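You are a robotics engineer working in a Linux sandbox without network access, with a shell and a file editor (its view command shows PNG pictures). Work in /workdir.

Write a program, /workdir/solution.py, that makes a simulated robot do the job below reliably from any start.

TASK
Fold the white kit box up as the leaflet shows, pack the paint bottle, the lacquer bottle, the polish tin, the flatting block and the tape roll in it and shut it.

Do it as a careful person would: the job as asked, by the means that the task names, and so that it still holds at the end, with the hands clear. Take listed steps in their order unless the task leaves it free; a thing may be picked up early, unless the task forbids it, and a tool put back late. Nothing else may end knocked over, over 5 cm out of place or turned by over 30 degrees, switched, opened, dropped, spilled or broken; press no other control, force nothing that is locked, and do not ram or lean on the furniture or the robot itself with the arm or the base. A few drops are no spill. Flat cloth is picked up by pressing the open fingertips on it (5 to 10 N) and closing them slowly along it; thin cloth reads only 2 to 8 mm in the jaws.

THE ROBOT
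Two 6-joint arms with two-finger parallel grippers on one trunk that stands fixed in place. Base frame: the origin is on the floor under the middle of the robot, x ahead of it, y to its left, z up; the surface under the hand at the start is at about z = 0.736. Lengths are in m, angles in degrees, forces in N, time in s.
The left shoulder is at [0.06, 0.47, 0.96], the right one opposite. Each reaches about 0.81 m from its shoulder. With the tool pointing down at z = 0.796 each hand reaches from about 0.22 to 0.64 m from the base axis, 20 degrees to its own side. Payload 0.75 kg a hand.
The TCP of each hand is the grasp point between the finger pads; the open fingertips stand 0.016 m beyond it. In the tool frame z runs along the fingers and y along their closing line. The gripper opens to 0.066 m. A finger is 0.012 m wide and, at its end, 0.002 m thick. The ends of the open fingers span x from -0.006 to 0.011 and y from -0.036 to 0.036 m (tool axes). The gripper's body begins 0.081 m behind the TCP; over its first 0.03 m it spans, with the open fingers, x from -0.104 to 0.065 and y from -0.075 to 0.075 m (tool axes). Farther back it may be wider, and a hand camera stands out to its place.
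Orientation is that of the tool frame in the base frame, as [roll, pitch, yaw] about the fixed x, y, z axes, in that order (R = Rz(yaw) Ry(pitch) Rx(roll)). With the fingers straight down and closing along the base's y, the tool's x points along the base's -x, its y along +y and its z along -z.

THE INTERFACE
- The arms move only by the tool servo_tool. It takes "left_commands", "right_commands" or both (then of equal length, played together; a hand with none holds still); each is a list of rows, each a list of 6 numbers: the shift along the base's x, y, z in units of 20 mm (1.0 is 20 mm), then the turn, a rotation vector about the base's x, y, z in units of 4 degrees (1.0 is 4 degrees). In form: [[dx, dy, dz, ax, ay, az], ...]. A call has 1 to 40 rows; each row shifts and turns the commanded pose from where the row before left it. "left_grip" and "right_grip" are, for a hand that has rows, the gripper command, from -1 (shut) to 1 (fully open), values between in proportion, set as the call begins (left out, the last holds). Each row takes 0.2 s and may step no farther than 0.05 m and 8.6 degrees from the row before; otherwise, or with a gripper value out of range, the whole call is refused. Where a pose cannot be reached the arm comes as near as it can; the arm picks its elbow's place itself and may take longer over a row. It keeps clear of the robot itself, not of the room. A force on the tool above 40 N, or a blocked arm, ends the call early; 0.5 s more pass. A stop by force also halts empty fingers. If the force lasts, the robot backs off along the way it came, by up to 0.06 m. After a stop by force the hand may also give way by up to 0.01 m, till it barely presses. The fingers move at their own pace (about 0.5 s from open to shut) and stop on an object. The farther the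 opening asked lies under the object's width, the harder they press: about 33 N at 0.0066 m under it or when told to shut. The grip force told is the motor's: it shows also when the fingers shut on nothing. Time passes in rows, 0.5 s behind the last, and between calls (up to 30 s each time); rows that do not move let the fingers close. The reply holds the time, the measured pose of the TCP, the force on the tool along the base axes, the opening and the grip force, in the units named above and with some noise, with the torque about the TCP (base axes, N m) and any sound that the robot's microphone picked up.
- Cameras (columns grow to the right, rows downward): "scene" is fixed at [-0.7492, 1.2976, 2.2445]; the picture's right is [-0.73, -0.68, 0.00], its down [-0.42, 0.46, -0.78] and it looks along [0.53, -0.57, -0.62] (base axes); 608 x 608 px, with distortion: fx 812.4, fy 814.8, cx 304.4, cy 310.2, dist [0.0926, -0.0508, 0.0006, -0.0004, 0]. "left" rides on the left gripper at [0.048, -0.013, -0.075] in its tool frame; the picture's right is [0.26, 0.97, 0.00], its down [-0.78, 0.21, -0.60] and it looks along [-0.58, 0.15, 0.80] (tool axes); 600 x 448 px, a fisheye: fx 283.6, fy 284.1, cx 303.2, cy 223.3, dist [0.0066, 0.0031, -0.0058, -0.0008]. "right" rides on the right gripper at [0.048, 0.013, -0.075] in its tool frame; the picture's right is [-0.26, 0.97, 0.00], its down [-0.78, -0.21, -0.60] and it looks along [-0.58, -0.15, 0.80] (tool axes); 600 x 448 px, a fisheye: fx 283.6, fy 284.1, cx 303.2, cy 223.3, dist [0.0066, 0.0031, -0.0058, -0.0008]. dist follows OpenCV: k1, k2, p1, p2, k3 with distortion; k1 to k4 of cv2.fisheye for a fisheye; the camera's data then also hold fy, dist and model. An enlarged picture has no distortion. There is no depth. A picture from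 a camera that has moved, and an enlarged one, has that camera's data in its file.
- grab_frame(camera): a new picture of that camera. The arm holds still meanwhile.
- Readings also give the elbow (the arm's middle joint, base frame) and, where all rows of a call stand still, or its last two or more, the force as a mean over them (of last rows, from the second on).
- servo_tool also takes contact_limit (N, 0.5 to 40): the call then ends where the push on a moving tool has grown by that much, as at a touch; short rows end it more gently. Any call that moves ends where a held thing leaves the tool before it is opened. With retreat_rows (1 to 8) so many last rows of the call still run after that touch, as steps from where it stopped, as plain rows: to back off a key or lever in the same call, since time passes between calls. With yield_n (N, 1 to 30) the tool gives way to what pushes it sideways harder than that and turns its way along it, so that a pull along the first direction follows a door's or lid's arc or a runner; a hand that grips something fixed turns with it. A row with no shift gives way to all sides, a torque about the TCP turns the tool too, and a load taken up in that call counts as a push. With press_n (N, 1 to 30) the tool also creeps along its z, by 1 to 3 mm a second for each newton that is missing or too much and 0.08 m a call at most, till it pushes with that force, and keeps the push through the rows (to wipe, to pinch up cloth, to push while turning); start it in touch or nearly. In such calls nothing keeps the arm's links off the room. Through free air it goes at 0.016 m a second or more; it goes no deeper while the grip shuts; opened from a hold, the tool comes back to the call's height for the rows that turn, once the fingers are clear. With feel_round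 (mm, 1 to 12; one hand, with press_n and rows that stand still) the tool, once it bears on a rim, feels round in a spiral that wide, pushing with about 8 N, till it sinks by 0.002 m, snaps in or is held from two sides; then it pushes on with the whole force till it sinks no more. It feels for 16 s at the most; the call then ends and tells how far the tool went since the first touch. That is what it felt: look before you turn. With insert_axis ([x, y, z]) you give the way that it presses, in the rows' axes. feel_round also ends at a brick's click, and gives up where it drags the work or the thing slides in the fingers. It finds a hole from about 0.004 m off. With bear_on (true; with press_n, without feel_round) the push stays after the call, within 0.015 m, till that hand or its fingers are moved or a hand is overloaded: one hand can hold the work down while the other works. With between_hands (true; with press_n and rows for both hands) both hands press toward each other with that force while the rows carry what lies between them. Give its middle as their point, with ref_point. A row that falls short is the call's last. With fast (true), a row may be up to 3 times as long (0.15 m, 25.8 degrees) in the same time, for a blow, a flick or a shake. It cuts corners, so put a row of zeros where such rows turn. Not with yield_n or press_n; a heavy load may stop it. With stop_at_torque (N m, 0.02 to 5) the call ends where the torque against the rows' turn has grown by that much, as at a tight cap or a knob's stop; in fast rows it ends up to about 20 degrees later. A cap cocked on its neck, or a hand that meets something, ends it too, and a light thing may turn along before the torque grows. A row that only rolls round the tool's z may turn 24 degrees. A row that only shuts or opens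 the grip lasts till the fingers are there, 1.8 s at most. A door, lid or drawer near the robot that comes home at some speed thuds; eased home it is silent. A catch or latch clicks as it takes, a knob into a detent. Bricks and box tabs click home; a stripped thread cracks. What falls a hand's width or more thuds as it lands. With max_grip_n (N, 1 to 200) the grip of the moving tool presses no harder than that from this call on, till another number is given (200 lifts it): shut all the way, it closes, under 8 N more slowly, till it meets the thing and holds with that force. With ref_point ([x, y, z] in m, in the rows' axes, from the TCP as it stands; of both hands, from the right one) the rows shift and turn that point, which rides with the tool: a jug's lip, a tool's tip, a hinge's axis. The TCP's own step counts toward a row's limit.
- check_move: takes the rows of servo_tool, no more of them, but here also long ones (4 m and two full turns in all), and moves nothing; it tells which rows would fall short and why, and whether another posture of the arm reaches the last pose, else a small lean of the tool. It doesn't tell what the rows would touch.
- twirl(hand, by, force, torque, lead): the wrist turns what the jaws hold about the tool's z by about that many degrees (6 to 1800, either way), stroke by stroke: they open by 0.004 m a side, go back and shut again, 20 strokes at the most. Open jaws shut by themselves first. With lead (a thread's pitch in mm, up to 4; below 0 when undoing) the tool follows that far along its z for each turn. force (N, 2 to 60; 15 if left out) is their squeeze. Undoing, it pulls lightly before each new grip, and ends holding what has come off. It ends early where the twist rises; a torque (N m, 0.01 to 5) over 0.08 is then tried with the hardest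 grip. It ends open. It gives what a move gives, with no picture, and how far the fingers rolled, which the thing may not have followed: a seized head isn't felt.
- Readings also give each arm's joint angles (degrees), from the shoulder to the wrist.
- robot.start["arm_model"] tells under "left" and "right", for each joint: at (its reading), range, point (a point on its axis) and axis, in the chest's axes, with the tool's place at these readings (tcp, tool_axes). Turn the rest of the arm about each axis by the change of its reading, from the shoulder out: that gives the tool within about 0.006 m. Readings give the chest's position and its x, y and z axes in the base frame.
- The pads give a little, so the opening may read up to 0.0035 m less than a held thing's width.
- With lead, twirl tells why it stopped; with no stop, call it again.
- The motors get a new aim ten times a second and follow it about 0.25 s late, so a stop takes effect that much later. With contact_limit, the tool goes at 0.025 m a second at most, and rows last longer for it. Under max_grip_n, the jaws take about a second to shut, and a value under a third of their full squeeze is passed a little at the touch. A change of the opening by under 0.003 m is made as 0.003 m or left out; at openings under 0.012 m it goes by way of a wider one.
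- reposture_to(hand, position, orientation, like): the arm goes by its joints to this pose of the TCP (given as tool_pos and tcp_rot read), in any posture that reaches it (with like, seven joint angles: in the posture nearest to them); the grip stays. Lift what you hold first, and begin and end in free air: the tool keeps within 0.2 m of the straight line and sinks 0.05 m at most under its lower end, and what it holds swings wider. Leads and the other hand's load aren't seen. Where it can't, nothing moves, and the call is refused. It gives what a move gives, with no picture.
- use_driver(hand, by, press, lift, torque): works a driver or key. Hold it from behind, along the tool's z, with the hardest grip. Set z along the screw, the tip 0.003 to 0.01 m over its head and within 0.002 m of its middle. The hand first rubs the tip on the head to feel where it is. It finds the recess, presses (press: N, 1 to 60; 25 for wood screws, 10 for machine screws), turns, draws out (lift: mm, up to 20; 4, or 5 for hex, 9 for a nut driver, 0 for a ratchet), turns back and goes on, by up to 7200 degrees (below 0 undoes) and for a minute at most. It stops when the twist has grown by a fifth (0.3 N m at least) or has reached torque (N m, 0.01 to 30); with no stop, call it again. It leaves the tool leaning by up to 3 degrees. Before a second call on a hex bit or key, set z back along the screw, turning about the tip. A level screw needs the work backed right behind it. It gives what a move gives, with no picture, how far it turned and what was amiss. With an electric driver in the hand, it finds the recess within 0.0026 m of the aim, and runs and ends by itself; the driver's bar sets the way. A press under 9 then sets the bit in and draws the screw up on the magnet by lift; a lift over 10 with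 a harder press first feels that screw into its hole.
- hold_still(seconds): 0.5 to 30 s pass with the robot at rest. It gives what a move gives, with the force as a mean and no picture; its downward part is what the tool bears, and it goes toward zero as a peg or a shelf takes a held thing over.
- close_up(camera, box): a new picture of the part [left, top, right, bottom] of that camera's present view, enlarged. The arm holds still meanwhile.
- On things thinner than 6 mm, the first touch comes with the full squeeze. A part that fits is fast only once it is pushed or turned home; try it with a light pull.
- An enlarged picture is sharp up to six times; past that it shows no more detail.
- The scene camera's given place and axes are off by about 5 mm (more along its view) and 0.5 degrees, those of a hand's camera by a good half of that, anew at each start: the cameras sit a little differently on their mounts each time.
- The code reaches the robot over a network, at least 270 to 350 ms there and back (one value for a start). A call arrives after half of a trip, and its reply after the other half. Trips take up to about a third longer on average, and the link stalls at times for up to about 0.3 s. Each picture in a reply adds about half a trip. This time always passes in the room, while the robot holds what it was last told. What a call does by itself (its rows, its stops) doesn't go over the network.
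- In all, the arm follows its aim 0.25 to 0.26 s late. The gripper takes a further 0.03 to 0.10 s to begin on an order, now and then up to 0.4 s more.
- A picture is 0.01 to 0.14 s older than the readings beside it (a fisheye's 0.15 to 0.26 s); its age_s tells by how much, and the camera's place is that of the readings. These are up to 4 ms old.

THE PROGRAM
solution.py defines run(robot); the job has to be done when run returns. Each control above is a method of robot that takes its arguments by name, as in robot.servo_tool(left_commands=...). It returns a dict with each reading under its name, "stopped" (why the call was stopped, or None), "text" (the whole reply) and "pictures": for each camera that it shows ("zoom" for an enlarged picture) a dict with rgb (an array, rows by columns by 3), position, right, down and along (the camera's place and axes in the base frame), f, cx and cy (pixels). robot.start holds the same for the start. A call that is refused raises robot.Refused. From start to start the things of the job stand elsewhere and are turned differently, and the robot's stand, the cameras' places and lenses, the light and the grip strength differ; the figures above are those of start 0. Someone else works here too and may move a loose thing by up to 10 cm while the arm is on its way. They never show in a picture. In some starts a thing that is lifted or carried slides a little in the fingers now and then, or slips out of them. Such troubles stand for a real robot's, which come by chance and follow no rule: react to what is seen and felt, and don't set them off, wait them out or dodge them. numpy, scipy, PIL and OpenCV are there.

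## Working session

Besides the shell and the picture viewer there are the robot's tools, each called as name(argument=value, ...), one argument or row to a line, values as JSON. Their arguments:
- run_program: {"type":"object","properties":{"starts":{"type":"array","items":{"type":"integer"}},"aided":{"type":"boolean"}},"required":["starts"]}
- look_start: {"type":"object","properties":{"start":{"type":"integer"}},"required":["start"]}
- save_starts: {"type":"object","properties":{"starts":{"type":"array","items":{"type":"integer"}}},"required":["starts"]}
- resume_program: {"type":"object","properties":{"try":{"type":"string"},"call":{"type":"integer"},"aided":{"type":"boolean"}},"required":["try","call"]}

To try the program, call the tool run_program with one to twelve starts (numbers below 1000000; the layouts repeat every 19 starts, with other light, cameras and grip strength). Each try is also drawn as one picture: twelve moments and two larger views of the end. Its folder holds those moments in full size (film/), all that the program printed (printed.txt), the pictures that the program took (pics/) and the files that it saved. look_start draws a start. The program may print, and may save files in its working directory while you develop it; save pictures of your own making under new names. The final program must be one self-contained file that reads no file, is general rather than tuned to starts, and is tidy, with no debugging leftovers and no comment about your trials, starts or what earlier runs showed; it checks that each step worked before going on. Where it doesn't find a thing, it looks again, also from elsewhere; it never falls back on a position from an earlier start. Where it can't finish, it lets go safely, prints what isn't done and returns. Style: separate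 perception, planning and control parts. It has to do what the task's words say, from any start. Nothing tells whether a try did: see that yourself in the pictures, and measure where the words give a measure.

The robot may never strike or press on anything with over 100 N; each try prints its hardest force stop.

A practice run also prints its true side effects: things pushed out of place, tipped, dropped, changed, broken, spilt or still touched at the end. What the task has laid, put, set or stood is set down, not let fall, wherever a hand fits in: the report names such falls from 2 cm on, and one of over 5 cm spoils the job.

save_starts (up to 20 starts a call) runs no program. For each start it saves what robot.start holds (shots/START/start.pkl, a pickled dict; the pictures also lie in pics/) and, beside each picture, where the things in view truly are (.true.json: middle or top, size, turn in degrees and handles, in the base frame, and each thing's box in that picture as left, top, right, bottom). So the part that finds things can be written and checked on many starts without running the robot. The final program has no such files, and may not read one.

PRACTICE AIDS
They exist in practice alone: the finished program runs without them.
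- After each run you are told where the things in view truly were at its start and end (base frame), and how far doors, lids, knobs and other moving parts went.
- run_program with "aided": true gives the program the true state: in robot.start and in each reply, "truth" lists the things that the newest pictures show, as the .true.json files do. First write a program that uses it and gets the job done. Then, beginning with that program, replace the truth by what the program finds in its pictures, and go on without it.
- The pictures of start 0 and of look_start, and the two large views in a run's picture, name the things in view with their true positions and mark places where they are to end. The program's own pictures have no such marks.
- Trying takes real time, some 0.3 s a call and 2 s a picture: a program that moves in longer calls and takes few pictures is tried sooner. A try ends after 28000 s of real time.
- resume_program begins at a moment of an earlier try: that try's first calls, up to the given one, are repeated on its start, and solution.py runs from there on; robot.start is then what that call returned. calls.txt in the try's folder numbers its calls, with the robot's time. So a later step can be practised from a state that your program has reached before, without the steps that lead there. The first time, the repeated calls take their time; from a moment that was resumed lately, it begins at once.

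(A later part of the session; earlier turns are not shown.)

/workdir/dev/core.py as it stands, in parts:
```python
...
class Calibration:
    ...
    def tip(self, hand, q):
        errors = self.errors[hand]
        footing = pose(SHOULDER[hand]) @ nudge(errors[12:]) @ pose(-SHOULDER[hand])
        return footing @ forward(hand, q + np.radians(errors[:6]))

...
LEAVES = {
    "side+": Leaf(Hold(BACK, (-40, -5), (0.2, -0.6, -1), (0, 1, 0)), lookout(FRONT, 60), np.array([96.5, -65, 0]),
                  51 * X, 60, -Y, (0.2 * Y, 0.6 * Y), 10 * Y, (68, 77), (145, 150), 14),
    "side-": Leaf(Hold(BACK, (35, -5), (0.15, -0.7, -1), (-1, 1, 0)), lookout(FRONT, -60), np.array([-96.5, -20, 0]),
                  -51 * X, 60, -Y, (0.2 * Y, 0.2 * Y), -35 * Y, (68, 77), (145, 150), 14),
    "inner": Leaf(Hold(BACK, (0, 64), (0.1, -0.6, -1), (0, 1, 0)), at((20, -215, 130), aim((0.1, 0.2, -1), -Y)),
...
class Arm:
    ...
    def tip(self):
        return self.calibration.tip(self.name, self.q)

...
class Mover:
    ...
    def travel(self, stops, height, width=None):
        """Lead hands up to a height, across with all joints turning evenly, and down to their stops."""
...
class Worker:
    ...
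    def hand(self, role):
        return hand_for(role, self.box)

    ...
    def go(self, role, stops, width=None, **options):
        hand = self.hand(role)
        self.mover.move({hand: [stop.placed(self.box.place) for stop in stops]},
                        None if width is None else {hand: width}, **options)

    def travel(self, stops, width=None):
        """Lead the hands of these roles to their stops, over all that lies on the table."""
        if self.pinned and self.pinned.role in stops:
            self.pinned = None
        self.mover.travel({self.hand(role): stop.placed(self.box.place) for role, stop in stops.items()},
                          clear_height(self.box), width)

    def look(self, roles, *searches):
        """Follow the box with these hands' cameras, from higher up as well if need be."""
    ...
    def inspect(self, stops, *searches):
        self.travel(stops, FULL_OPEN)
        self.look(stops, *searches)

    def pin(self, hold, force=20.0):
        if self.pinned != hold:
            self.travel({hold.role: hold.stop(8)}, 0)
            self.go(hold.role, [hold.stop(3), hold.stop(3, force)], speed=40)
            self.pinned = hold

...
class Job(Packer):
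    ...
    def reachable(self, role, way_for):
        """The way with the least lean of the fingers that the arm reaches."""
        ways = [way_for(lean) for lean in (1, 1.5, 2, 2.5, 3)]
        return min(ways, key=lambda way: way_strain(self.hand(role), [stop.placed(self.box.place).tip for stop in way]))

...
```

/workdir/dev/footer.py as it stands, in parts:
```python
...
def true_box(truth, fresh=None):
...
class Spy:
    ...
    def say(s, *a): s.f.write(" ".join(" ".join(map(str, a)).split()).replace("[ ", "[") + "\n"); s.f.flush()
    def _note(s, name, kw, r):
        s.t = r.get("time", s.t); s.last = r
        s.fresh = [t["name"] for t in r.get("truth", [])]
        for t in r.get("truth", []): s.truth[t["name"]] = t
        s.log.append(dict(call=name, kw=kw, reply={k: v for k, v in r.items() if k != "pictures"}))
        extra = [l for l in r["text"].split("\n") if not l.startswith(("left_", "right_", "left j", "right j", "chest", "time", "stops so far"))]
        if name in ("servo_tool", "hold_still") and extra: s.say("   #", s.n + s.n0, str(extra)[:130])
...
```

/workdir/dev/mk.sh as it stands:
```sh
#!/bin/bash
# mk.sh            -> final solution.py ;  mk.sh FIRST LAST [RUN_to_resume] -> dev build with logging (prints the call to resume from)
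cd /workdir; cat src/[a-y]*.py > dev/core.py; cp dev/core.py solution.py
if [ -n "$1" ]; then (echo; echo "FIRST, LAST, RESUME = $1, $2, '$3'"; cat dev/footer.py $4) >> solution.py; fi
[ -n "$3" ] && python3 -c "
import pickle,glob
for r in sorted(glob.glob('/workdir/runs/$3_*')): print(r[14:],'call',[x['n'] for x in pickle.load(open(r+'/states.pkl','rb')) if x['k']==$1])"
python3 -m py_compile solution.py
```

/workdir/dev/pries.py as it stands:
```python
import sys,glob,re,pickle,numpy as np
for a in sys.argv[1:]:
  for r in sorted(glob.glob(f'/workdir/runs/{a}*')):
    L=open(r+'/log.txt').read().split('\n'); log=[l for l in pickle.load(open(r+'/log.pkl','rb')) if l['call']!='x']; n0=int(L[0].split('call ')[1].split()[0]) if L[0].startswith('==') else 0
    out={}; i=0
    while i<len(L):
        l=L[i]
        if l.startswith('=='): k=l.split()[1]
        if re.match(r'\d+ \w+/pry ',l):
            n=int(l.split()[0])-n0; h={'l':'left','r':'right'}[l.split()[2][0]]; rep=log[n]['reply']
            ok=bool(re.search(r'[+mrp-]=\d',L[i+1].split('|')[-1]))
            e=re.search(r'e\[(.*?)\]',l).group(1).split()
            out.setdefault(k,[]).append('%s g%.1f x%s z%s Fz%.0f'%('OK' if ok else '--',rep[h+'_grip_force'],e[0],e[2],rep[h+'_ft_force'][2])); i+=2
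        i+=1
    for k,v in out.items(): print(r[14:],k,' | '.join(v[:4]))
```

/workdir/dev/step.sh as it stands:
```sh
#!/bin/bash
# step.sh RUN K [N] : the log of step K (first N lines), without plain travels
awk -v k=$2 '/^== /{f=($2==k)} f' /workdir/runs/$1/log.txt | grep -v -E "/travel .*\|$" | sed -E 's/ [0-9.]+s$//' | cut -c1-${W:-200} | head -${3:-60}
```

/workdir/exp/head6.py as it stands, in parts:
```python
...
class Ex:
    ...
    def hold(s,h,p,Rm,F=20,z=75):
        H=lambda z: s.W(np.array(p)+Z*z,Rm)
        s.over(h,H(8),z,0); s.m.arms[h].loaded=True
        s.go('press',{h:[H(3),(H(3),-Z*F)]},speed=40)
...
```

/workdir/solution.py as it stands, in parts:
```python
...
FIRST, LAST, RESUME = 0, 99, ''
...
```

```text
truly, at the end (base frame, m): white kit box middle [0.45, -0.118, 0.749], turned 9.0 degrees; paint bottle middle [0.39, -0.157, 0.761], turned 97.0 degrees; white kit box inside top [0.45, -0.116, 0.75], turned 9.0 degrees; lacquer bottle middle [0.438, -0.15, 0.761], turned 92.0 degrees; polish tin middle [0.494, -0.154, 0.76], turned -74.0 degrees; flatting block middle [0.491, -0.096, 0.76], turned 89.0 degrees; tape roll middle [0.408, -0.097, 0.759], turned 153.0 degrees; white kit box wall top middle [0.462, -0.201, 0.801], turned to 77.5 degrees (shut 90.0, open 0.0); white kit box front wall middle [0.463, -0.204, 0.775], turned to 89.6 degrees (shut 90.0, open 0.0); white kit box inner wall middle [0.462, -0.197, 0.776], turned to 101.5 degrees (shut 90.0, open 0.0); white kit box left side middle [0.355, -0.132, 0.775], turned to 90.8 degrees (shut 90.0, open 0.0); white kit box left lid wing middle [0.348, -0.052, 0.866], turned to 93.9 degrees (shut 90.0, open 0.0); white kit box lid flap middle [0.441, -0.058, 0.953], turned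 to 57.3 degrees (shut 90.0, open 0.0); white kit box left back ear middle [0.37, -0.045, 0.774], turned to 87.9 degrees (shut 90.0, open 0.0); white kit box lid middle [0.435, -0.019, 0.867], turned to 53.8 degrees (shut 90.0, open 0.0); white kit box right side middle [0.545, -0.104, 0.775], turned to 91.5 degrees (shut 90.0, open 0.0)
truly, parts that move: white kit box left back ear turns from 90 (shut) to 0 (open) degrees: 0 at the start, -1.3 to 147.1 on the way, 87.9 at the end; white kit box left side turns from 90 (shut) to 0 (open) degrees: 0 at the start, 0 to 135.2 on the way, 90.8 at the end; white kit box left lid wing turns from 90 (shut) to 0 (open) degrees: 0 at the start, -0.1 to 161 on the way, 93.9 at the end; white kit box back wall turns from 90 (shut) to 0 (open) degrees: -0 at the start, -0.1 to 90.5 on the way, 49.8 at the end; white kit box lid turns from 90 (shut) to 0 (open) degrees: 0 at the start, -2.2 to 88.2 on the way, 53.8 at the end; white kit box left front ear turns from 90 (shut) to 0 (open) degrees: -0 at the start, -1.8 to 150 on the way, 89.6 at the end; white kit box inner wall turns from 90 (shut) to 0 (open) degrees: -0 at the start, -0 to 121.7 on the way, 101.5 at the end; white kit box wall top turns from 90 (shut) to 0 (open) degrees: -0 at the start, -0 to 81.5 on the way, 77.5 at the end
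check the packing: stopped in row 2 (left hand): the force on the tool passed its limit at 40 N (the readings are from after the stop); the commanded pose is now the measured one
shut the lid: the flap isn't in
shut the lid: the box isn't seen as expected
shut the lid: the flap isn't in
shut the lid: the flap isn't in
FAILED 21 shut the lid

start 26: the program ran to its end; ended at 829 s after 341 calls; force stops 0; side effects: none; picture: runs/072_start26/film.png
truly, at the start (base frame, m): white kit box middle [0.4, 0.053, 0.738], turned -173.0 degrees; paint bottle middle [0.38, -0.348, 0.747], turned 126.0 degrees; white kit box inside top [0.401, 0.051, 0.739], turned -173.0 degrees; lacquer bottle middle [0.334, -0.531, 0.747], turned -17.0 degrees; polish tin middle [0.258, -0.351, 0.746], turned -64.0 degrees; flatting block middle [0.512, 0.312, 0.746], turned 119.0 degrees; tape roll middle [0.389, 0.318, 0.745], turned 57.0 degrees; white kit box right side middle [0.279, 0.038, 0.738], turned to 0.0 degrees (shut 90.0, open 0.0); white kit box front wall middle [0.387, 0.165, 0.738], turned to -0.0 degrees (shut 90.0, open 0.0); white kit box right front ear middle [0.266, 0.15, 0.738], turned to -0.0 degrees (shut 90.0, open 0.0); white kit box wall top middle [0.383, 0.193, 0.738], turned to -0.0 degrees (shut 90.0, open 0.0); white kit box inner wall middle [0.38, 0.221, 0.738], turned to -0.0 degrees (shut 90.0, open 0.0); white kit box back wall middle [0.414, -0.058, 0.738], turned to -0.0 degrees (shut 90.0, open 0.0); white kit box right back ear middle [0.293, -0.073, 0.738], turned to 0.0 degrees (shut 90.0, open 0.0); white kit box left side middle [0.522, 0.068, 0.738], turned to 0.0 degrees (shut 90.0, open 0.0); white kit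 box left front ear middle [0.508, 0.18, 0.738], turned to -0.0 degrees (shut 90.0, open 0.0)
truly, at the end (base frame, m): white kit box middle [0.403, 0.129, 0.738], turned -178.0 degrees; paint bottle middle [0.38, -0.348, 0.747], turned 126.0 degrees; white kit box inside top [0.403, 0.127, 0.739], turned -178.0 degrees; lacquer bottle middle [0.334, -0.531, 0.747], turned -17.0 degrees; polish tin middle [0.258, -0.351, 0.746], turned -64.0 degrees; flatting block middle [0.512, 0.312, 0.746], turned 119.0 degrees; tape roll middle [0.411, 0.372, 0.745], turned 56.0 degrees; white kit box wall top middle [0.4, 0.213, 0.79], turned to 77.3 degrees (shut 90.0, open 0.0); white kit box right front ear middle [0.332, 0.211, 0.764], turned to 89.6 degrees (shut 90.0, open 0.0); white kit box front wall middle [0.4, 0.216, 0.764], turned to 89.6 degrees (shut 90.0, open 0.0); white kit box inner wall middle [0.4, 0.209, 0.765], turned to 101.7 degrees (shut 90.0, open 0.0); white kit box lid flap middle [0.411, -0.184, 0.755], turned to 54.5 degrees (shut 90.0, open 0.0); white kit box right side middle [0.306, 0.126, 0.764], turned to 88.8 degrees (shut 90.0, open 0.0); white kit box right lid wing middle [0.319, -0.096, 0.758], turned to 96.5 degrees (shut 90.0, open 0.0); white kit box left side middle [0.5, 0.132, 0.764], turned to 88.8 degrees (shut 90.0, open 0.0); white kit box lid middle [0.409, -0.09, 0.738], turned to 0.0 degrees (shut 90.0, open 0.0)
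truly, parts that move: white kit box right side turns from 90 (shut) to 0 (open) degrees: 0 at the start, 0 to 142 on the way, 88.8 at the end; white kit box front wall turns from 90 (shut) to 0 (open) degrees: -0 at the start, -0 to 92.7 on the way, 89.6 at the end; white kit box right front ear turns from 90 (shut) to 0 (open) degrees: -0 at the start, -16.4 to 149.5 on the way, 89.6 at the end; white kit box wall top turns from 90 (shut) to 0 (open) degrees: -0 at the start, -0 to 81.1 on the way, 77.3 at the end; white kit box inner wall turns from 90 (shut) to 0 (open) degrees: -0 at the start, -0 to 124.7 on the way, 101.7 at the end; white kit box back wall turns from 90 (shut) to 0 (open) degrees: -0 at the start, -0.1 to -0 on the way, -0 at the end; white kit box right back ear turns from 90 (shut) to 0 (open) degrees: 0 at the start, -4.6 to 148.6 on the way, 88.6 at the end; white kit box left side turns from 90 (shut) to 0 (open) degrees: 0 at the start, 0 to 135.6 on the way, 88.8 at the end
fold wing-: the finger slips off the edge
raise the back wall: the flap isn't in the fingers
raise the back wall: the flap isn't in the fingers
raise the back wall: the flap isn't in the fingers
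raise the back wall: the flap isn't in the fingers
FAILED 14 raise the back wall

start 27: the program ran to its end; ended at 783 s after 335 calls; force stops 0; side effects: none; picture: runs/072_start27/film.png
truly, at the start (base frame, m): white kit box middle [0.488, -0.014, 0.732], turned 179.0 degrees; paint bottle middle [0.297, -0.326, 0.741], turned 13.0 degrees; white kit box inside top [0.488, -0.016, 0.733], turned 179.0 degrees; lacquer bottle middle [0.553, -0.424, 0.741], turned 93.0 degrees; polish tin middle [0.366, -0.42, 0.74], turned 127.0 degrees; flatting block middle [0.403, 0.297, 0.74], turned -30.0 degrees; tape roll middle [0.574, 0.3, 0.739], turned -81.0 degrees; white kit box right front ear middle [0.368, 0.101, 0.732], turned to -0.0 degrees (shut 90.0, open 0.0); white kit box right side middle [0.366, -0.011, 0.732], turned to 0.0 degrees (shut 90.0, open 0.0); white kit box right lid wing middle [0.372, -0.234, 0.732], turned to 0.0 degrees (shut 90.0, open 0.0); white kit box front wall middle [0.49, 0.098, 0.732], turned to -0.0 degrees (shut 90.0, open 0.0); white kit box wall top middle [0.491, 0.127, 0.732], turned to -0.0 degrees (shut 90.0, open 0.0); white kit box inner wall middle [0.492, 0.156, 0.732], turned to -0.0 degrees (shut 90.0, open 0.0); white kit box right back ear middle [0.364, -0.123, 0.732], turned to 0.0 degrees (shut 90.0, open 0.0); white kit box lid middle [0.484, -0.233, 0.732], turned to 0.0 degrees (shut 90.0, open 0.0); white kit box back wall middle [0.486, -0.126, 0.732], turned to -0.0 degrees (shut 90.0, open 0.0)
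truly, at the end (base frame, m): white kit box middle [0.414, 0.05, 0.732], turned -180.0 degrees; paint bottle middle [0.297, -0.326, 0.741], turned 13.0 degrees; white kit box inside top [0.414, 0.049, 0.733], turned -180.0 degrees; lacquer bottle middle [0.553, -0.424, 0.741], turned 93.0 degrees; polish tin middle [0.366, -0.42, 0.74], turned 127.0 degrees; flatting block middle [0.395, 0.371, 0.74], turned -30.0 degrees; tape roll middle [0.574, 0.3, 0.739], turned -81.0 degrees; white kit box lid flap middle [0.414, -0.271, 0.732], turned to 0.0 degrees (shut 90.0, open 0.0); white kit box wall top middle [0.414, 0.167, 0.776], turned to 53.6 degrees (shut 90.0, open 0.0); white kit box inner wall middle [0.414, 0.146, 0.794], turned to 36.7 degrees (shut 90.0, open 0.0); white kit box right lid wing middle [0.302, -0.172, 0.732], turned to 0.0 degrees (shut 90.0, open 0.0); white kit box right front ear middle [0.344, 0.134, 0.76], turned to 89.0 degrees (shut 90.0, open 0.0); white kit box front wall middle [0.414, 0.153, 0.752], turned to 52.8 degrees (shut 90.0, open 0.0); white kit box lid middle [0.414, -0.169, 0.732], turned to -0.0 degrees (shut 90.0, open 0.0); white kit box left front ear middle [0.485, 0.134, 0.761], turned to 88.8 degrees (shut 90.0, open 0.0); white kit box left lid wing middle [0.526, -0.172, 0.732], turned to 0.0 degrees (shut 90.0, open 0.0)
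truly, parts that move: white kit box right front ear turns from 90 (shut) to 0 (open) degrees: -0 at the start, -11.9 to 152 on the way, 89 at the end; white kit box right side turns from 90 (shut) to 0 (open) degrees: 0 at the start, 0 to 140.3 on the way, 84 at the end; white kit box right lid wing turns from 90 (shut) to 0 (open) degrees: 0 at the start, 0 to 0 on the way, 0 at the end; white kit box front wall turns from 90 (shut) to 0 (open) degrees: -0 at the start, -0 to 92.8 on the way, 52.8 at the end; white kit box wall top turns from 90 (shut) to 0 (open) degrees: -0 at the start, -0 to 96.6 on the way, 53.6 at the end; white kit box inner wall turns from 90 (shut) to 0 (open) degrees: -0 at the start, -0 to 67.5 on the way, 36.7 at the end; white kit box right back ear turns from 90 (shut) to 0 (open) degrees: 0 at the start, -0.4 to 147.9 on the way, 88.3 at the end; white kit box lid turns from 90 (shut) to 0 (open) degrees: 0 at the start, -0.1 to 0 on the way, -0 at the end
fold side+: the finger slips off the edge
fold side+: the finger slips off the edge
lock the front wall: the inner wall isn't in the fingers
lock the front wall: the inner wall isn't in the fingers
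lock the front wall: stopped in row 2 (left hand): the held thing left the tool; the commanded pose is now the measured one
lock the front wall: the inner wall doesn't fold down
FAILED 9 lock the front wall

start 28: the program ran to its end; ended at 801 s after 335 calls; force stops 0; side effects: none; picture: runs/072_start28/film.png
truly, at the start (base frame, m): white kit box middle [0.471, -0.101, 0.749], turned -6.0 degrees; paint bottle middle [0.33, -0.361, 0.759], turned 138.0 degrees; white kit box inside top [0.471, -0.099, 0.751], turned -6.0 degrees; lacquer bottle middle [0.589, -0.413, 0.759], turned 154.0 degrees; polish tin middle [0.418, -0.401, 0.758], turned -78.0 degrees; flatting block middle [0.59, 0.388, 0.758], turned 178.0 degrees; tape roll middle [0.466, 0.332, 0.757], turned 148.0 degrees; white kit box inner wall middle [0.454, -0.27, 0.749], turned to -0.0 degrees (shut 90.0, open 0.0); white kit box left front ear middle [0.338, -0.2, 0.749], turned to -0.0 degrees (shut 90.0, open 0.0); white kit box left back ear middle [0.361, 0.023, 0.749], turned to 0.0 degrees (shut 90.0, open 0.0); white kit box wall top middle [0.457, -0.241, 0.749], turned to -0.0 degrees (shut 90.0, open 0.0); white kit box front wall middle [0.46, -0.213, 0.749], turned to -0.0 degrees (shut 90.0, open 0.0); white kit box left lid wing middle [0.383, 0.132, 0.749], turned to 0.0 degrees (shut 90.0, open 0.0); white kit box left side middle [0.35, -0.089, 0.749], turned to 0.0 degrees (shut 90.0, open 0.0); white kit box back wall middle [0.483, 0.011, 0.749], turned to -0.0 degrees (shut 90.0, open 0.0); white kit box lid middle [0.494, 0.117, 0.749], turned to 0.0 degrees (shut 90.0, open 0.0)
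truly, at the end (base frame, m): white kit box middle [0.399, -0.113, 0.749], turned 3.0 degrees; paint bottle middle [0.33, -0.361, 0.759], turned 138.0 degrees; white kit box inside top [0.399, -0.111, 0.751], turned 3.0 degrees; lacquer bottle middle [0.589, -0.413, 0.759], turned 154.0 degrees; polish tin middle [0.418, -0.401, 0.758], turned -78.0 degrees; flatting block middle [0.59, 0.388, 0.758], turned 178.0 degrees; tape roll middle [0.465, 0.386, 0.757], turned 147.0 degrees; white kit box wall top middle [0.404, -0.196, 0.801], turned to 78.3 degrees (shut 90.0, open 0.0); white kit box front wall middle [0.404, -0.199, 0.775], turned to 89.6 degrees (shut 90.0, open 0.0); white kit box lid flap middle [0.38, 0.209, 0.749], turned to 0.0 degrees (shut 90.0, open 0.0); white kit box left side middle [0.302, -0.118, 0.775], turned to 88.8 degrees (shut 90.0, open 0.0); white kit box lid middle [0.386, 0.106, 0.749], turned to 0.0 degrees (shut 90.0, open 0.0); white kit box right side middle [0.496, -0.107, 0.775], turned to 88.8 degrees (shut 90.0, open 0.0); white kit box left lid wing middle [0.274, 0.103, 0.749], turned to 0.1 degrees (shut 90.0, open 0.0); white kit box right lid wing middle [0.497, 0.116, 0.749], turned to 0.0 degrees (shut 90.0, open 0.0); white kit box left back ear middle [0.326, -0.033, 0.775], turned to 89.3 degrees (shut 90.0, open 0.0)
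truly, parts that move: white kit box inner wall turns from 90 (shut) to 0 (open) degrees: -0 at the start, -0 to 123.9 on the way, 100.8 at the end; white kit box left front ear turns from 90 (shut) to 0 (open) degrees: -0 at the start, -16.9 to 148.5 on the way, 89.6 at the end; white kit box left back ear turns from 90 (shut) to 0 (open) degrees: 0 at the start, -5.1 to 149.3 on the way, 89.3 at the end; white kit box wall top turns from 90 (shut) to 0 (open) degrees: -0 at the start, -0 to 81.6 on the way, 78.3 at the end; white kit box front wall turns from 90 (shut) to 0 (open) degrees: -0 at the start, -0 to 91.7 on the way, 89.6 at the end; white kit box left lid wing turns from 90 (shut) to 0 (open) degrees: 0 at the start, 0 to 0.1 on the way, 0.1 at the end; white kit box left side turns from 90 (shut) to 0 (open) degrees: 0 at the start, 0 to 142.1 on the way, 88.8 at the end; white kit box back wall turns from 90 (shut) to 0 (open) degrees: -0 at the start, -0.1 to -0 on the way, -0 at the end
fold wing+: the finger slips off the edge
fold wing+: the finger slips off the edge
fold wing+: the finger slips off the edge
fold wing+: the finger slips off the edge
FAILED 11 fold wing+

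start 29: the program ran to its end; ended at 1529 s after 683 calls; force stops 0; side effects: none; picture: runs/072_start29/film.png
truly, at the start (base frame, m): white kit box middle [0.356, -0.071, 0.746], turned -3.0 degrees; paint bottle middle [0.385, -0.389, 0.755], turned -23.0 degrees; white kit box inside top [0.356, -0.069, 0.747], turned -3.0 degrees; lacquer bottle middle [0.548, -0.428, 0.755], turned 76.0 degrees; polish tin middle [0.374, -0.474, 0.754], turned -59.0 degrees; flatting block middle [0.376, 0.354, 0.754], turned -115.0 degrees; tape roll middle [0.537, 0.278, 0.753], turned -12.0 degrees; white kit box back wall middle [0.361, 0.042, 0.746], turned to -0.0 degrees (shut 90.0, open 0.0); white kit box inner wall middle [0.347, -0.24, 0.746], turned to -0.0 degrees (shut 90.0, open 0.0); white kit box wall top middle [0.348, -0.212, 0.746], turned to -0.0 degrees (shut 90.0, open 0.0); white kit box lid middle [0.367, 0.148, 0.746], turned to 0.0 degrees (shut 90.0, open 0.0); white kit box front wall middle [0.35, -0.183, 0.746], turned to -0.0 degrees (shut 90.0, open 0.0); white kit box left back ear middle [0.24, 0.047, 0.746], turned to 0.0 degrees (shut 90.0, open 0.0); white kit box right front ear middle [0.472, -0.189, 0.746], turned to -0.0 degrees (shut 90.0, open 0.0); white kit box left lid wing middle [0.255, 0.157, 0.746], turned to 0.0 degrees (shut 90.0, open 0.0); white kit box right back ear middle [0.483, 0.035, 0.746], turned to 0.0 degrees (shut 90.0, open 0.0)
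truly, at the end (base frame, m): white kit box middle [0.39, -0.042, 0.746], turned -1.0 degrees; paint bottle middle [0.33, -0.073, 0.758], turned -91.0 degrees; white kit box inside top [0.39, -0.041, 0.747], turned -1.0 degrees; lacquer bottle middle [0.376, -0.07, 0.759], turned 88.0 degrees; polish tin middle [0.433, -0.07, 0.757], turned 32.0 degrees; flatting block middle [0.376, 0.354, 0.754], turned -115.0 degrees; tape roll middle [0.537, 0.278, 0.753], turned -12.0 degrees; white kit box lid flap middle [0.395, 0.251, 0.841], turned to 51.9 degrees (shut 90.0, open 0.0); white kit box left lid wing middle [0.304, 0.166, 0.812], turned to 97.4 degrees (shut 90.0, open 0.0); white kit box lid middle [0.394, 0.169, 0.792], turned to 0.3 degrees (shut 90.0, open 0.0); white kit box right lid wing middle [0.484, 0.163, 0.812], turned to 96.2 degrees (shut 90.0, open 0.0); white kit box wall top middle [0.389, -0.126, 0.798], turned to 77.5 degrees (shut 90.0, open 0.0); white kit box front wall middle [0.389, -0.129, 0.772], turned to 89.6 degrees (shut 90.0, open 0.0); white kit box left front ear middle [0.321, -0.124, 0.772], turned to 89.7 degrees (shut 90.0, open 0.0); white kit box inner wall middle [0.389, -0.122, 0.773], turned to 101.5 degrees (shut 90.0, open 0.0); white kit box right front ear middle [0.457, -0.127, 0.772], turned to 89.6 degrees (shut 90.0, open 0.0)
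truly, parts that move: white kit box back wall turns from 90 (shut) to 0 (open) degrees: -0 at the start, -0.2 to 67.1 on the way, 20.2 at the end; white kit box inner wall turns from 90 (shut) to 0 (open) degrees: -0 at the start, -0 to 121.9 on the way, 101.5 at the end; white kit box wall top turns from 90 (shut) to 0 (open) degrees: -0 at the start, -0 to 81.1 on the way, 77.5 at the end; white kit box lid turns from 90 (shut) to 0 (open) degrees: 0 at the start, 0 to 0.7 on the way, 0.3 at the end; white kit box front wall turns from 90 (shut) to 0 (open) degrees: -0 at the start, -0 to 92 on the way, 89.6 at the end; white kit box left back ear turns from 90 (shut) to 0 (open) degrees: 0 at the start, -0.6 to 148 on the way, 88.4 at the end; white kit box right front ear turns from 90 (shut) to 0 (open) degrees: -0 at the start, -2.1 to 151.3 on the way, 89.6 at the end; white kit box left lid wing turns from 90 (shut) to 0 (open) degrees: 0 at the start, 0 to 163.6 on the way, 97.4 at the end
pack the lacquer bottle: stopped in row 8 (right hand): the held thing left the tool; the commanded pose is now the measured one
pack the paint bottle: the paint bottle isn't seen where it was set down
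pack the paint bottle: the paint bottle isn't where it was seen
pack the paint bottle: the paint bottle isn't where it was seen
pack the paint bottle: the paint bottle isn't where it was seen
FAILED 17 pack the paint bottle

start 30: the program ran to its end; ended at 1316 s after 551 calls; force stops 1, the hardest at 40 N; side effects: none; picture: runs/072_start30/film.png
truly, at the start (base frame, m): white kit box middle [0.401, -0.042, 0.738], turned -19.0 degrees; paint bottle middle [0.304, -0.329, 0.748], turned -17.0 degrees; white kit box inside top [0.402, -0.041, 0.74], turned -19.0 degrees; lacquer bottle middle [0.379, -0.398, 0.748], turned -180.0 degrees; polish tin middle [0.533, -0.254, 0.747], turned 166.0 degrees; flatting block middle [0.344, 0.332, 0.747], turned -81.0 degrees; tape roll middle [0.641, 0.282, 0.746], turned 14.0 degrees; white kit box left back ear middle [0.321, 0.103, 0.738], turned to 0.0 degrees (shut 90.0, open 0.0); white kit box back wall middle [0.437, 0.064, 0.738], turned to -0.0 degrees (shut 90.0, open 0.0); white kit box left side middle [0.285, -0.003, 0.738], turned to 0.0 degrees (shut 90.0, open 0.0); white kit box left lid wing middle [0.366, 0.204, 0.738], turned to 0.0 degrees (shut 90.0, open 0.0); white kit box lid middle [0.471, 0.166, 0.738], turned to 0.0 degrees (shut 90.0, open 0.0); white kit box wall top middle [0.356, -0.176, 0.738], turned to -0.0 degrees (shut 90.0, open 0.0); white kit box front wall middle [0.365, -0.149, 0.738], turned to -0.0 degrees (shut 90.0, open 0.0); white kit box inner wall middle [0.347, -0.203, 0.738], turned to -0.0 degrees (shut 90.0, open 0.0); white kit box left front ear middle [0.249, -0.11, 0.738], turned to -0.0 degrees (shut 90.0, open 0.0)
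truly, at the end (base frame, m): white kit box wall top middle [0.421, -0.133, 0.79], turned to 78.4 degrees (shut 90.0, open 0.0); white kit box front wall middle [0.42, -0.136, 0.764], turned to 89.6 degrees (shut 90.0, open 0.0); white kit box inner wall middle [0.421, -0.129, 0.766], turned to 100.6 degrees (shut 90.0, open 0.0); white kit box lid flap middle [0.421, -0.125, 0.767], turned to 86.9 degrees (shut 90.0, open 0.0); white kit box left side middle [0.324, -0.05, 0.764], turned to 89.3 degrees (shut 90.0, open 0.0); white kit box left lid wing middle [0.33, -0.046, 0.769], turned to 94.3 degrees (shut 90.0, open 0.0); white kit box lid middle [0.421, -0.043, 0.789], turned to 92.9 degrees (shut 90.0, open 0.0); white kit box back wall middle [0.421, 0.038, 0.764], turned to 87.6 degrees (shut 90.0, open 0.0); white kit box right side middle [0.517, -0.05, 0.764], turned to 89.3 degrees (shut 90.0, open 0.0)
truly, parts that move: white kit box left back ear turns from 90 (shut) to 0 (open) degrees: 0 at the start, -0.4 to 148.1 on the way, 89.7 at the end; white kit box back wall turns from 90 (shut) to 0 (open) degrees: -0 at the start, -0 to 90.5 on the way, 87.6 at the end; white kit box left side turns from 90 (shut) to 0 (open) degrees: 0 at the start, 0 to 139.7 on the way, 89.3 at the end; white kit box left lid wing turns from 90 (shut) to 0 (open) degrees: 0 at the start, 0 to 159 on the way, 94.3 at the end; white kit box lid turns from 90 (shut) to 0 (open) degrees: 0 at the start, -2.1 to 92.9 on the way, 92.9 at the end; white kit box wall top turns from 90 (shut) to 0 (open) degrees: -0 at the start, -0 to 80.8 on the way, 78.4 at the end; white kit box front wall turns from 90 (shut) to 0 (open) degrees: -0 at the start, -0 to 92 on the way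, 89.6 at the end; white kit box inner wall turns from 90 (shut) to 0 (open) degrees: -0 at the start, -0 to 121.7 on the way, 100.6 at the end
lay the blank out: the blank doesn't slide
fold wing-: the finger slips off the edge
fold wing-: it springs back too far
check the packing: stopped in row 2 (left hand): the force on the tool passed its limit at 40 N (the readings are from after the stop); the commanded pose is now the measured one
check the packing: the paint bottle isn't where it was seen

start 31: the program ran to its end; ended at 1177 s after 507 calls; force stops 1, the hardest at 40 N; side effects: none; picture: runs/072_start31/film.png
truly, at the start (base frame, m): white kit box middle [0.418, -0.044, 0.746], turned -10.0 degrees; paint bottle middle [0.29, -0.341, 0.755], turned 27.0 degrees; white kit box inside top [0.419, -0.043, 0.747], turned -10.0 degrees; lacquer bottle middle [0.363, -0.437, 0.755], turned 12.0 degrees; polish tin middle [0.503, -0.291, 0.754], turned -26.0 degrees; flatting block middle [0.389, 0.406, 0.754], turned 123.0 degrees; tape roll middle [0.569, 0.44, 0.753], turned 59.0 degrees; white kit box left back ear middle [0.318, 0.087, 0.746], turned to 0.0 degrees (shut 90.0, open 0.0); white kit box wall top middle [0.393, -0.183, 0.746], turned to -0.0 degrees (shut 90.0, open 0.0); white kit box front wall middle [0.398, -0.155, 0.746], turned to -0.0 degrees (shut 90.0, open 0.0); white kit box inner wall middle [0.388, -0.211, 0.746], turned to -0.0 degrees (shut 90.0, open 0.0); white kit box left lid wing middle [0.348, 0.195, 0.746], turned to 0.0 degrees (shut 90.0, open 0.0); white kit box back wall middle [0.438, 0.066, 0.746], turned to -0.0 degrees (shut 90.0, open 0.0); white kit box left front ear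 middle [0.278, -0.133, 0.746], turned to -0.0 degrees (shut 90.0, open 0.0); white kit box lid middle [0.458, 0.171, 0.746], turned to 0.0 degrees (shut 90.0, open 0.0); white kit box left side middle [0.298, -0.022, 0.746], turned to 0.0 degrees (shut 90.0, open 0.0)
truly, at the end (base frame, m): white kit box wall top middle [0.413, -0.136, 0.798], turned to 76.2 degrees (shut 90.0, open 0.0); white kit box front wall middle [0.413, -0.139, 0.771], turned to 89.6 degrees (shut 90.0, open 0.0); white kit box inner wall middle [0.413, -0.132, 0.773], turned to 102.8 degrees (shut 90.0, open 0.0); white kit box lid middle [0.415, -0.047, 0.796], turned to 91.1 degrees (shut 90.0, open 0.0); white kit box left side middle [0.318, -0.05, 0.771], turned to 89.2 degrees (shut 90.0, open 0.0); white kit box back wall middle [0.418, 0.035, 0.771], turned to 89.4 degrees (shut 90.0, open 0.0); white kit box right side middle [0.512, -0.055, 0.771], turned to 89.2 degrees (shut 90.0, open 0.0)
truly, parts that move: white kit box left back ear turns from 90 (shut) to 0 (open) degrees: 0 at the start, -0.4 to 146.6 on the way, 89.6 at the end; white kit box wall top turns from 90 (shut) to 0 (open) degrees: -0 at the start, -0 to 80.1 on the way, 76.2 at the end; white kit box front wall turns from 90 (shut) to 0 (open) degrees: -0 at the start, -0 to 91.3 on the way, 89.6 at the end; white kit box inner wall turns from 90 (shut) to 0 (open) degrees: -0 at the start, -0 to 125.7 on the way, 102.8 at the end; white kit box left lid wing turns from 90 (shut) to 0 (open) degrees: 0 at the start, 0 to 166.5 on the way, 97.6 at the end; white kit box back wall turns from 90 (shut) to 0 (open) degrees: -0 at the start, -0.3 to 90.5 on the way, 89.4 at the end; white kit box left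 front ear turns from 90 (shut) to 0 (open) degrees: -0 at the start, -14.7 to 151.3 on the way, 89.6 at the end; white kit box lid turns from 90 (shut) to 0 (open) degrees: 0 at the start, -2.6 to 91.1 on the way, 91.1 at the end
lay the blank out: the blank doesn't slide
check the packing: stopped in row 3 (left hand): the force on the tool passed its limit at 40 N (the readings are from after the stop) (hand on the other arm); the commanded pose is now the measured one
```

```bash
cd /workdir; python3 dev/sum.py 072
```

```text
072_start19 t= 983 pries {'11': 4, '12': 4, '4': 6} | s+=78 s-=82 fe+=89 fe-=89 be+=89 be-=90 | w+=? w-=? flap=? back=? | back=? lid=? flap=51 | pinch 5 press 4
  [4] fold side-: the finger slips off the edge
  [11] fold wing+: the finger slips off the edge
  [12] fold wing-: the finger slips off the edge
  [14] raise the back wall: the flap isn't in the fingers
  [14] raise the back wall: the flap isn't in the fingers
  [14] raise the back wall: the flap isn't in the fingers
  [14] raise the back wall: the flap isn't in the fingers
  [14] FAILED 14 raise the back wall
072_start20 t= 903 pries {'11': 3, '12': 12, '3': 3} | s+=79 s-=80 fe+=88 fe-=90 be+=90 be-=89 | w+=? w-=? flap=? back=? | back=? lid=? flap=? | pinch 3 press 4
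  [2] lay the blank out: the blank doesn't slide
  [12] fold wing-: the finger slips off the edge
  [12] fold wing-: the finger slips off the edge
  [12] fold wing-: the finger slips off the edge
  [12] fold wing-: the finger slips off the edge
  [12] FAILED 12 fold wing-
072_start21 t= 1227 pries {'12': 4, '3': 2, '4': 2} | s+=79 s-=80 fe+=90 fe-=90 be+=89 be-=88 | w+=97 w-=96 flap=53 back=20 | back=87 lid=92 flap=87 | pinch 5 press 4
  [2] lay the blank out: the blank doesn't slide
  [12] fold wing-: the finger slips off the edge
  [15] ITEM polish tin 345 BAD
  [15] ITEM polish tin 348 BAD
  [20] ITEM paint bottle 448 BAD
  [20] check the packing: stopped in row 3 (left hand): the force on the tool passed its limit at 40 N (the readings are from after
  [20] # 453 ['stopped in row 7 (left hand): the arm was blocked (hand on the other arm); the commanded pose is now t
  [20] ITEM paint bottle 457 BAD
072_start22 t= 1384 pries {'12': 4, '4': 2} | s+=78 s-=81 fe+=89 fe-=89 be+=90 be-=90 | w+=98 w-=96 flap=52 back=21 | back=49 lid=50 flap=67 | pinch 5 press 2
  [9] # 217 ["right hand out of reach, approached as far as the arm can: row 1 (row 1: the arm can't take that pose 
  [12] fold wing-: the finger slips off the edge
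  [20] ITEM paint bottle 439 BAD
  [20] check the packing: stopped in row 3 (left hand): the force on the tool passed its limit at 40 N (the readings are from after
  [20] # 444 ['stopped in row 7 (left hand): the arm was blocked (hand on the other arm); the commanded pose is now t
  [20] ITEM paint bottle 448 BAD
  [21] shut the lid: the flap isn't in
  [21] shut the lid: the flap isn't in
  [21] shut the lid: the flap isn't in
  [21] shut the lid: the flap isn't in
  [21] FAILED 21 shut the lid
072_start23 t= 1363 pries {'11': 2, '12': 5} | s+=78 s-=80 fe+=91 fe-=90 be+=89 be-=89 | w+=96 w-=97 flap=51 back=21 | back=21 lid=-3 flap=51 | pinch 3 press 10
  [12] fold wing-: the finger slips off the edge
  [18] pack the flatting block: the flatting block isn't where it was seen
  [18] pack the flatting block: the flatting block isn't where it was seen
  [18] pack the flatting block: the flatting block isn't where it was seen
  [18] pack the flatting block: the flatting block isn't where it was seen
  [18] FAILED 18 pack the flatting block
072_start24 t= 1303 pries {} | s+=78 s-=78 fe+=88 fe-=90 be+=88 be-=88 | w+=96 w-=96 flap=52 back=21 | back=50 lid=54 flap=57 | pinch 3 press 4
  [20] ITEM paint bottle 392 BAD
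  [20] check the packing: stopped in row 2 (left hand): the force on the tool passed its limit at 40 N (the readings are from after
  [20] # 397 ['stopped in row 7 (left hand): the arm was blocked (hand on the other arm); the commanded pose is now t
  [20] ITEM paint bottle 401 BAD
  [21] shut the lid: the flap isn't in
  [21] LOOK [466, 467] BAD fit [21 32 21] [396.5 -52.5 0. ] d[-14.5 7.5 -2. ] back=88(51) lid=90(51) 3.3s
  [21] LOOK [466, 467, 469, 470] BAD fit [19 23 11] [396.5 -52.5 0. ] d[-14.5 7.5 -2. ] back=88(51) lid=90(51) 5.8s
  [21] shut the lid: the box isn't seen as expected
  [21] LOOK [473, 474] BAD fit [23 38 23] [396.5 -52.5 0. ] d[-14.5 7.5 -2. ] back=88(50) lid=90(51) 3.6s
  [21] shut the lid: the flap isn't in
  [21] LOOK [519, 520] BAD fit [12 35 28] [427.7 -71.4 2.5] d[-22.3 46.6 -6.5] back=88(50) lid=90(54) 3.1s
  [21] shut the lid: the flap isn't in
  [21] FAILED 21 shut the lid
072_start26 t= 829 pries {'11': 2, '12': 4, '3': 2, '4': 2} | s+=78 s-=82 fe+=90 fe-=89 be+=88 be-=89 | w+=? w-=? flap=? back=? | back=0 lid=? flap=54 | pinch 5 press 4
  [12] fold wing-: the finger slips off the edge
  [14] raise the back wall: the flap isn't in the fingers
  [14] raise the back wall: the flap isn't in the fingers
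  [14] raise the back wall: the flap isn't in the fingers
  [14] raise the back wall: the flap isn't in the fingers
  [14] FAILED 14 raise the back wall
072_start27 t= 783 pries {'3': 7} | s+=79 s-=81 fe+=89 fe-=91 be+=87 be-=88 | w+=? w-=? flap=? back=? | back=? lid=? flap=? | pinch 18 press 0
  [3] fold side+: the finger slips off the edge
  [3] fold side+: the finger slips off the edge
  [9] lock the front wall: the inner wall isn't in the fingers
  [9] lock the front wall: the inner wall isn't in the fingers
  [9] lock the front wall: stopped in row 2 (left hand): the held thing left the tool; the commanded pose is now the measured one
  [9] lock the front wall: the inner wall doesn't fold down
  [9] FAILED 9 lock the front wall
072_start28 t= 801 pries {'11': 12, '3': 2} | s+=78 s-=82 fe+=89 fe-=89 be+=88 be-=90 | w+=? w-=? flap=? back=? | back=0 lid=? flap=? | pinch 3 press 4
  [11] fold wing+: the finger slips off the edge
  [11] fold wing+: the finger slips off the edge
  [11] fold wing+: the finger slips off the edge
  [11] fold wing+: the finger slips off the edge
  [11] FAILED 11 fold wing+
072_start29 t= 1529 pries {'11': 2, '3': 2} | s+=78 s-=79 fe+=90 fe-=89 be+=90 be-=89 | w+=96 w-=98 flap=52 back=20 | back=20 lid=? flap=52 | pinch 3 press 4
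  [16] pack the lacquer bottle: stopped in row 8 (right hand): the held thing left the tool; the commanded pose is now the measured
  [17] ITEM paint bottle 352 BAD
  [17] pack the paint bottle: the paint bottle isn't seen where it was set down
  [17] ITEM paint bottle 358 BAD
  [17] ITEM paint bottle 361 BAD
  [17] ITEM paint bottle 380 BAD
  [17] ITEM paint bottle 383 BAD
  [17] ITEM paint bottle 402 BAD
  [17] ITEM paint bottle 405 BAD
  [17] ITEM paint bottle 426 BAD
  [17] ITEM paint bottle 429 BAD
  [17] ITEM paint bottle 432 BAD
  [17] ITEM paint bottle 451 BAD
  [17] ITEM paint bottle 454 BAD
072_start30 t= 1316 pries {'12': 4, '4': 2} | s+=78 s-=80 fe+=89 fe-=90 be+=89 be-=89 | w+=94 w-=95 flap=53 back=21 | back=87 lid=93 flap=87 | pinch 3 press 4
  [2] lay the blank out: the blank doesn't slide
  [12] fold wing-: the finger slips off the edge
  [12] fold wing-: it springs back too far
  [20] ITEM paint bottle 479 BAD
  [20] check the packing: stopped in row 2 (left hand): the force on the tool passed its limit at 40 N (the readings are from after
  [20] # 484 ['stopped in row 7 (left hand): the arm was blocked (hand on the other arm); the commanded pose is now t
  [20] ITEM paint bottle 488 BAD
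  [20] ITEM paint bottle 499 BAD
  [20] ITEM paint bottle 504 BAD
  [20] ITEM paint bottle 509 BAD
  [20] ITEM paint bottle 514 BAD
  [20] check the packing: the paint bottle isn't where it was seen
072_start31 t= 1176 pries {'11': 2, '4': 2} | s+=78 s-=81 fe+=90 fe-=90 be+=88 be-=88 | w+=98 w-=98 flap=51 back=21 | back=89 lid=91 flap=89 | pinch 5 press 4
  [2] lay the blank out: the blank doesn't slide
  [20] ITEM paint bottle 430 BAD
  [20] check the packing: stopped in row 3 (left hand): the force on the tool passed its limit at 40 N (the readings are from after
  [20] # 435 ['stopped in row 7 (left hand): the arm was blocked (hand on the other arm); the commanded pose is now t
  [20] ITEM paint bottle 439 BAD
  [20] ITEM paint bottle 448 BAD
  [20] ITEM paint bottle 451 BAD
```

```bash
cd /workdir; python3 dev/pries.py 072 | grep -e "--" | cut -c5-200; dev/step.sh 072_start28 11 12; dev/step.sh 072_start20 12 12
```

```text
start19 4 -- g3.4 x2 z0 Fz11 | -- g3.9 x2 z-1 Fz12 | -- g0.6 x1 z0 Fz10 | -- g3.9 x2 z0 Fz9
start19 11 -- g5.2 x-1 z0 Fz-1 | -- g6.0 x-1 z0 Fz-3 | -- g3.7 x-1 z0 Fz-2 | OK g5.2 x-1 z0 Fz-2
start19 12 -- g3.2 x1 z0 Fz8 | -- g4.5 x1 z0 Fz12 | -- g3.5 x1 z0 Fz10 | OK g3.1 x1 z0 Fz8
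start20 3 -- g6.2 x-1 z0 Fz-2 | OK g6.3 x0 z0 Fz-2 | OK g4.4 x0 z1 Fz-2
start20 11 -- g5.6 x-2 z0 Fz-2 | OK g4.7 x-1 z0 Fz-2 | OK g5.4 x-1 z0 Fz-1
start20 12 -- g3.8 x1 z0 Fz11 | -- g4.1 x1 z0 Fz10 | -- g2.3 x1 z-1 Fz8 | -- g5.3 x1 z0 Fz14
start21 4 -- g3.6 x2 z0 Fz8 | OK g3.5 x2 z0 Fz10
start21 12 -- g4.4 x1 z0 Fz11 | -- g3.8 x1 z0 Fz10 | -- g2.6 x1 z0 Fz8 | OK g4.3 x1 z0 Fz12
start22 12 -- g3.5 x1 z0 Fz8 | -- g4.1 x1 z0 Fz10 | -- g4.2 x1 z0 Fz10 | OK g3.5 x1 z0 Fz11
start23 11 -- g5.3 x-2 z0 Fz-3 | OK g4.3 x-1 z0 Fz-2
start23 12 -- g3.7 x1 z0 Fz8 | -- g3.3 x1 z0 Fz12 | -- g2.3 x1 z0 Fz8 | OK g4.3 x1 z0 Fz12
start26 4 -- g4.6 x1 z0 Fz9 | OK g3.1 x1 z0 Fz12
start26 12 -- g3.2 x1 z-1 Fz8 | -- g3.2 x1 z-1 Fz8 | OK g2.7 x1 z-1 Fz9 | OK g4.3 x1 z-1 Fz11
start27 3 -- g5.1 x-2 z0 Fz-3 | -- g5.0 x-1 z-1 Fz-4 | -- g5.7 x-2 z0 Fz-4 | -- g3.3 x-1 z0 Fz0
start28 3 -- g5.6 x-1 z0 Fz-1 | OK g5.4 x-1 z0 Fz-2
start28 11 -- g4.9 x-1 z-1 Fz-2 | -- g5.2 x-1 z0 Fz-4 | -- g5.1 x-1 z-1 Fz-3 | -- g5.2 x-1 z-1 Fz-3
start30 4 -- g3.5 x2 z0 Fz9 | OK g3.2 x2 z0 Fz11
start30 12 -- g3.5 x2 z0 Fz10 | -- g4.4 x2 z0 Fz10 | OK g2.6 x1 z0 Fz7 | OK g3.4 x1 z0 Fz10
== 11 fold wing+ call 214 t=523
LOOK [216] ok fit [103] [391.6 -117.7 -0.2] d[-5.4 -1.7 -0.2] w+=1(0?)
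219 pry/pin r[-19 203 4] e[1 0 1] F[5 5 24] w0 |
LOOK [220] ok fit [101] [391.8 -117.5 -0.2] d[-5.2 -1.5 -0.2] w+=1(0)
222 fold_leaf/pry l[111 243 2] e[-1 -1 -1] F[26 -8 -2] w52 |
223 fold_leaf/pry l[76 235 26] e[-15 -9 -7] F[16 -11 -5] w50 |
224 fold_leaf/pry l[123 244 32] e[0 0 2] F[-17 11 1] w50 |
LOOK [227] ok fit [101] [392.3 -116.7 0.2] d[-4.7 -1.7 0.2] w+=1(0)
229 fold_leaf/pry l[110 243 2] e[-1 -1 0] F[28 -10 -4] w52 |
230 fold_leaf/pry l[77 235 26] e[-15 -9 -7] F[14 -10 -5] w50 |
231 fold_leaf/pry l[123 243 29] e[0 -1 -1] F[-18 11 2] w50 |
LOOK [234] ok fit [104] [392.5 -116.3 0.5] d[-4.5 -1.3 -0.5] w+=1(0)
== 12 fold wing- call 274 t=637
LOOK [276] ok fit [95] [411.4 -117.8 1.2] d[-3.6 1.2 0.2] w-=1(0)
279 pry/pin r[45 205 5] e[0 2 2] F[18 22 19] w0 |
LOOK [280] ok fit [95] [411. -118.5 1.2] d[-3. 1.5 0.2] w-=2(0)
282 fold_leaf/pry l[-110 244 3] e[1 0 0] F[-12 5 11] w51 |
283 fold_leaf/pry l[-81 242 39] e[11 -2 6] F[-1 0 -8] w50 | box=[416 -123 0 0]
284 fold_leaf/pry l[-123 247 33] e[1 3 3] F[8 -8 -4] w50 |
LOOK [287] ok fit [95] [413. -121.5 0.5] d[-3. 1.5 0.5] w-=1(0)
289 fold_leaf/pry l[-111 244 3] e[1 0 0] F[-16 11 10] w51 |
290 fold_leaf/pry l[-81 242 39] e[10 -2 6] F[-1 1 -7] w50 | box=[418 -125 0 0]
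291 fold_leaf/pry l[-124 243 33] e[0 -1 3] F[4 -6 -6] w50 |
LOOK [294] ok fit [94] [414.6 -123.1 0.2] d[-3.4 1.9 0.2] w-=1(0)
```

```bash
cd /workdir && cat > exp/p3.py <<'E'
def experiment(job, d):
    name = {12: "wing-", 3: "side+", 11: "wing+", 4: "side-"}[FIRST]; leaf = LEAVES[name]; role = 1 - leaf.hold.role; hand = job.hand(role)
    job.inspect({role: leaf.lookout}); job.pin(leaf.hold); job.look([role])
    for k, (lateral, split) in enumerate(((1, 0), (0, 0), (1, 1), (0, 1)) * 3):
        lf = leaf if lateral else leaf._replace(hold=leaf.hold._replace(point=(leaf.hold.point[0], leaf.hinge[1])))
        way = job.reachable(role, partial(lf.pry, 6.5))
        job.travel({role: way[0]}, leaf.width)
        job.go(role, way[1:4], speed=30); res = [d.last[hand + "_grip_force"]]
        for part in ([way[4:5], way[5:6]] if split else [way[4:7]]):
            job.go(role, part, speed=30); res += ["g", d.last[hand + "_grip_force"], "angle", true_box(d.truth)["folds"][name]]
        d.say("TRY lateral", lateral, "split", split, *res, "lean", np.round(way[0].tip[:3, 2] * 100), true_box(d.truth)["spot"])
        job.go(role, way[-1:])
        job.inspect({role: leaf.lookout})
E
dev/mk.sh 12 12 072 exp/p3.py | grep "start2[08]"
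```

```text
072_start20 call [274]
072_start28 call []
```

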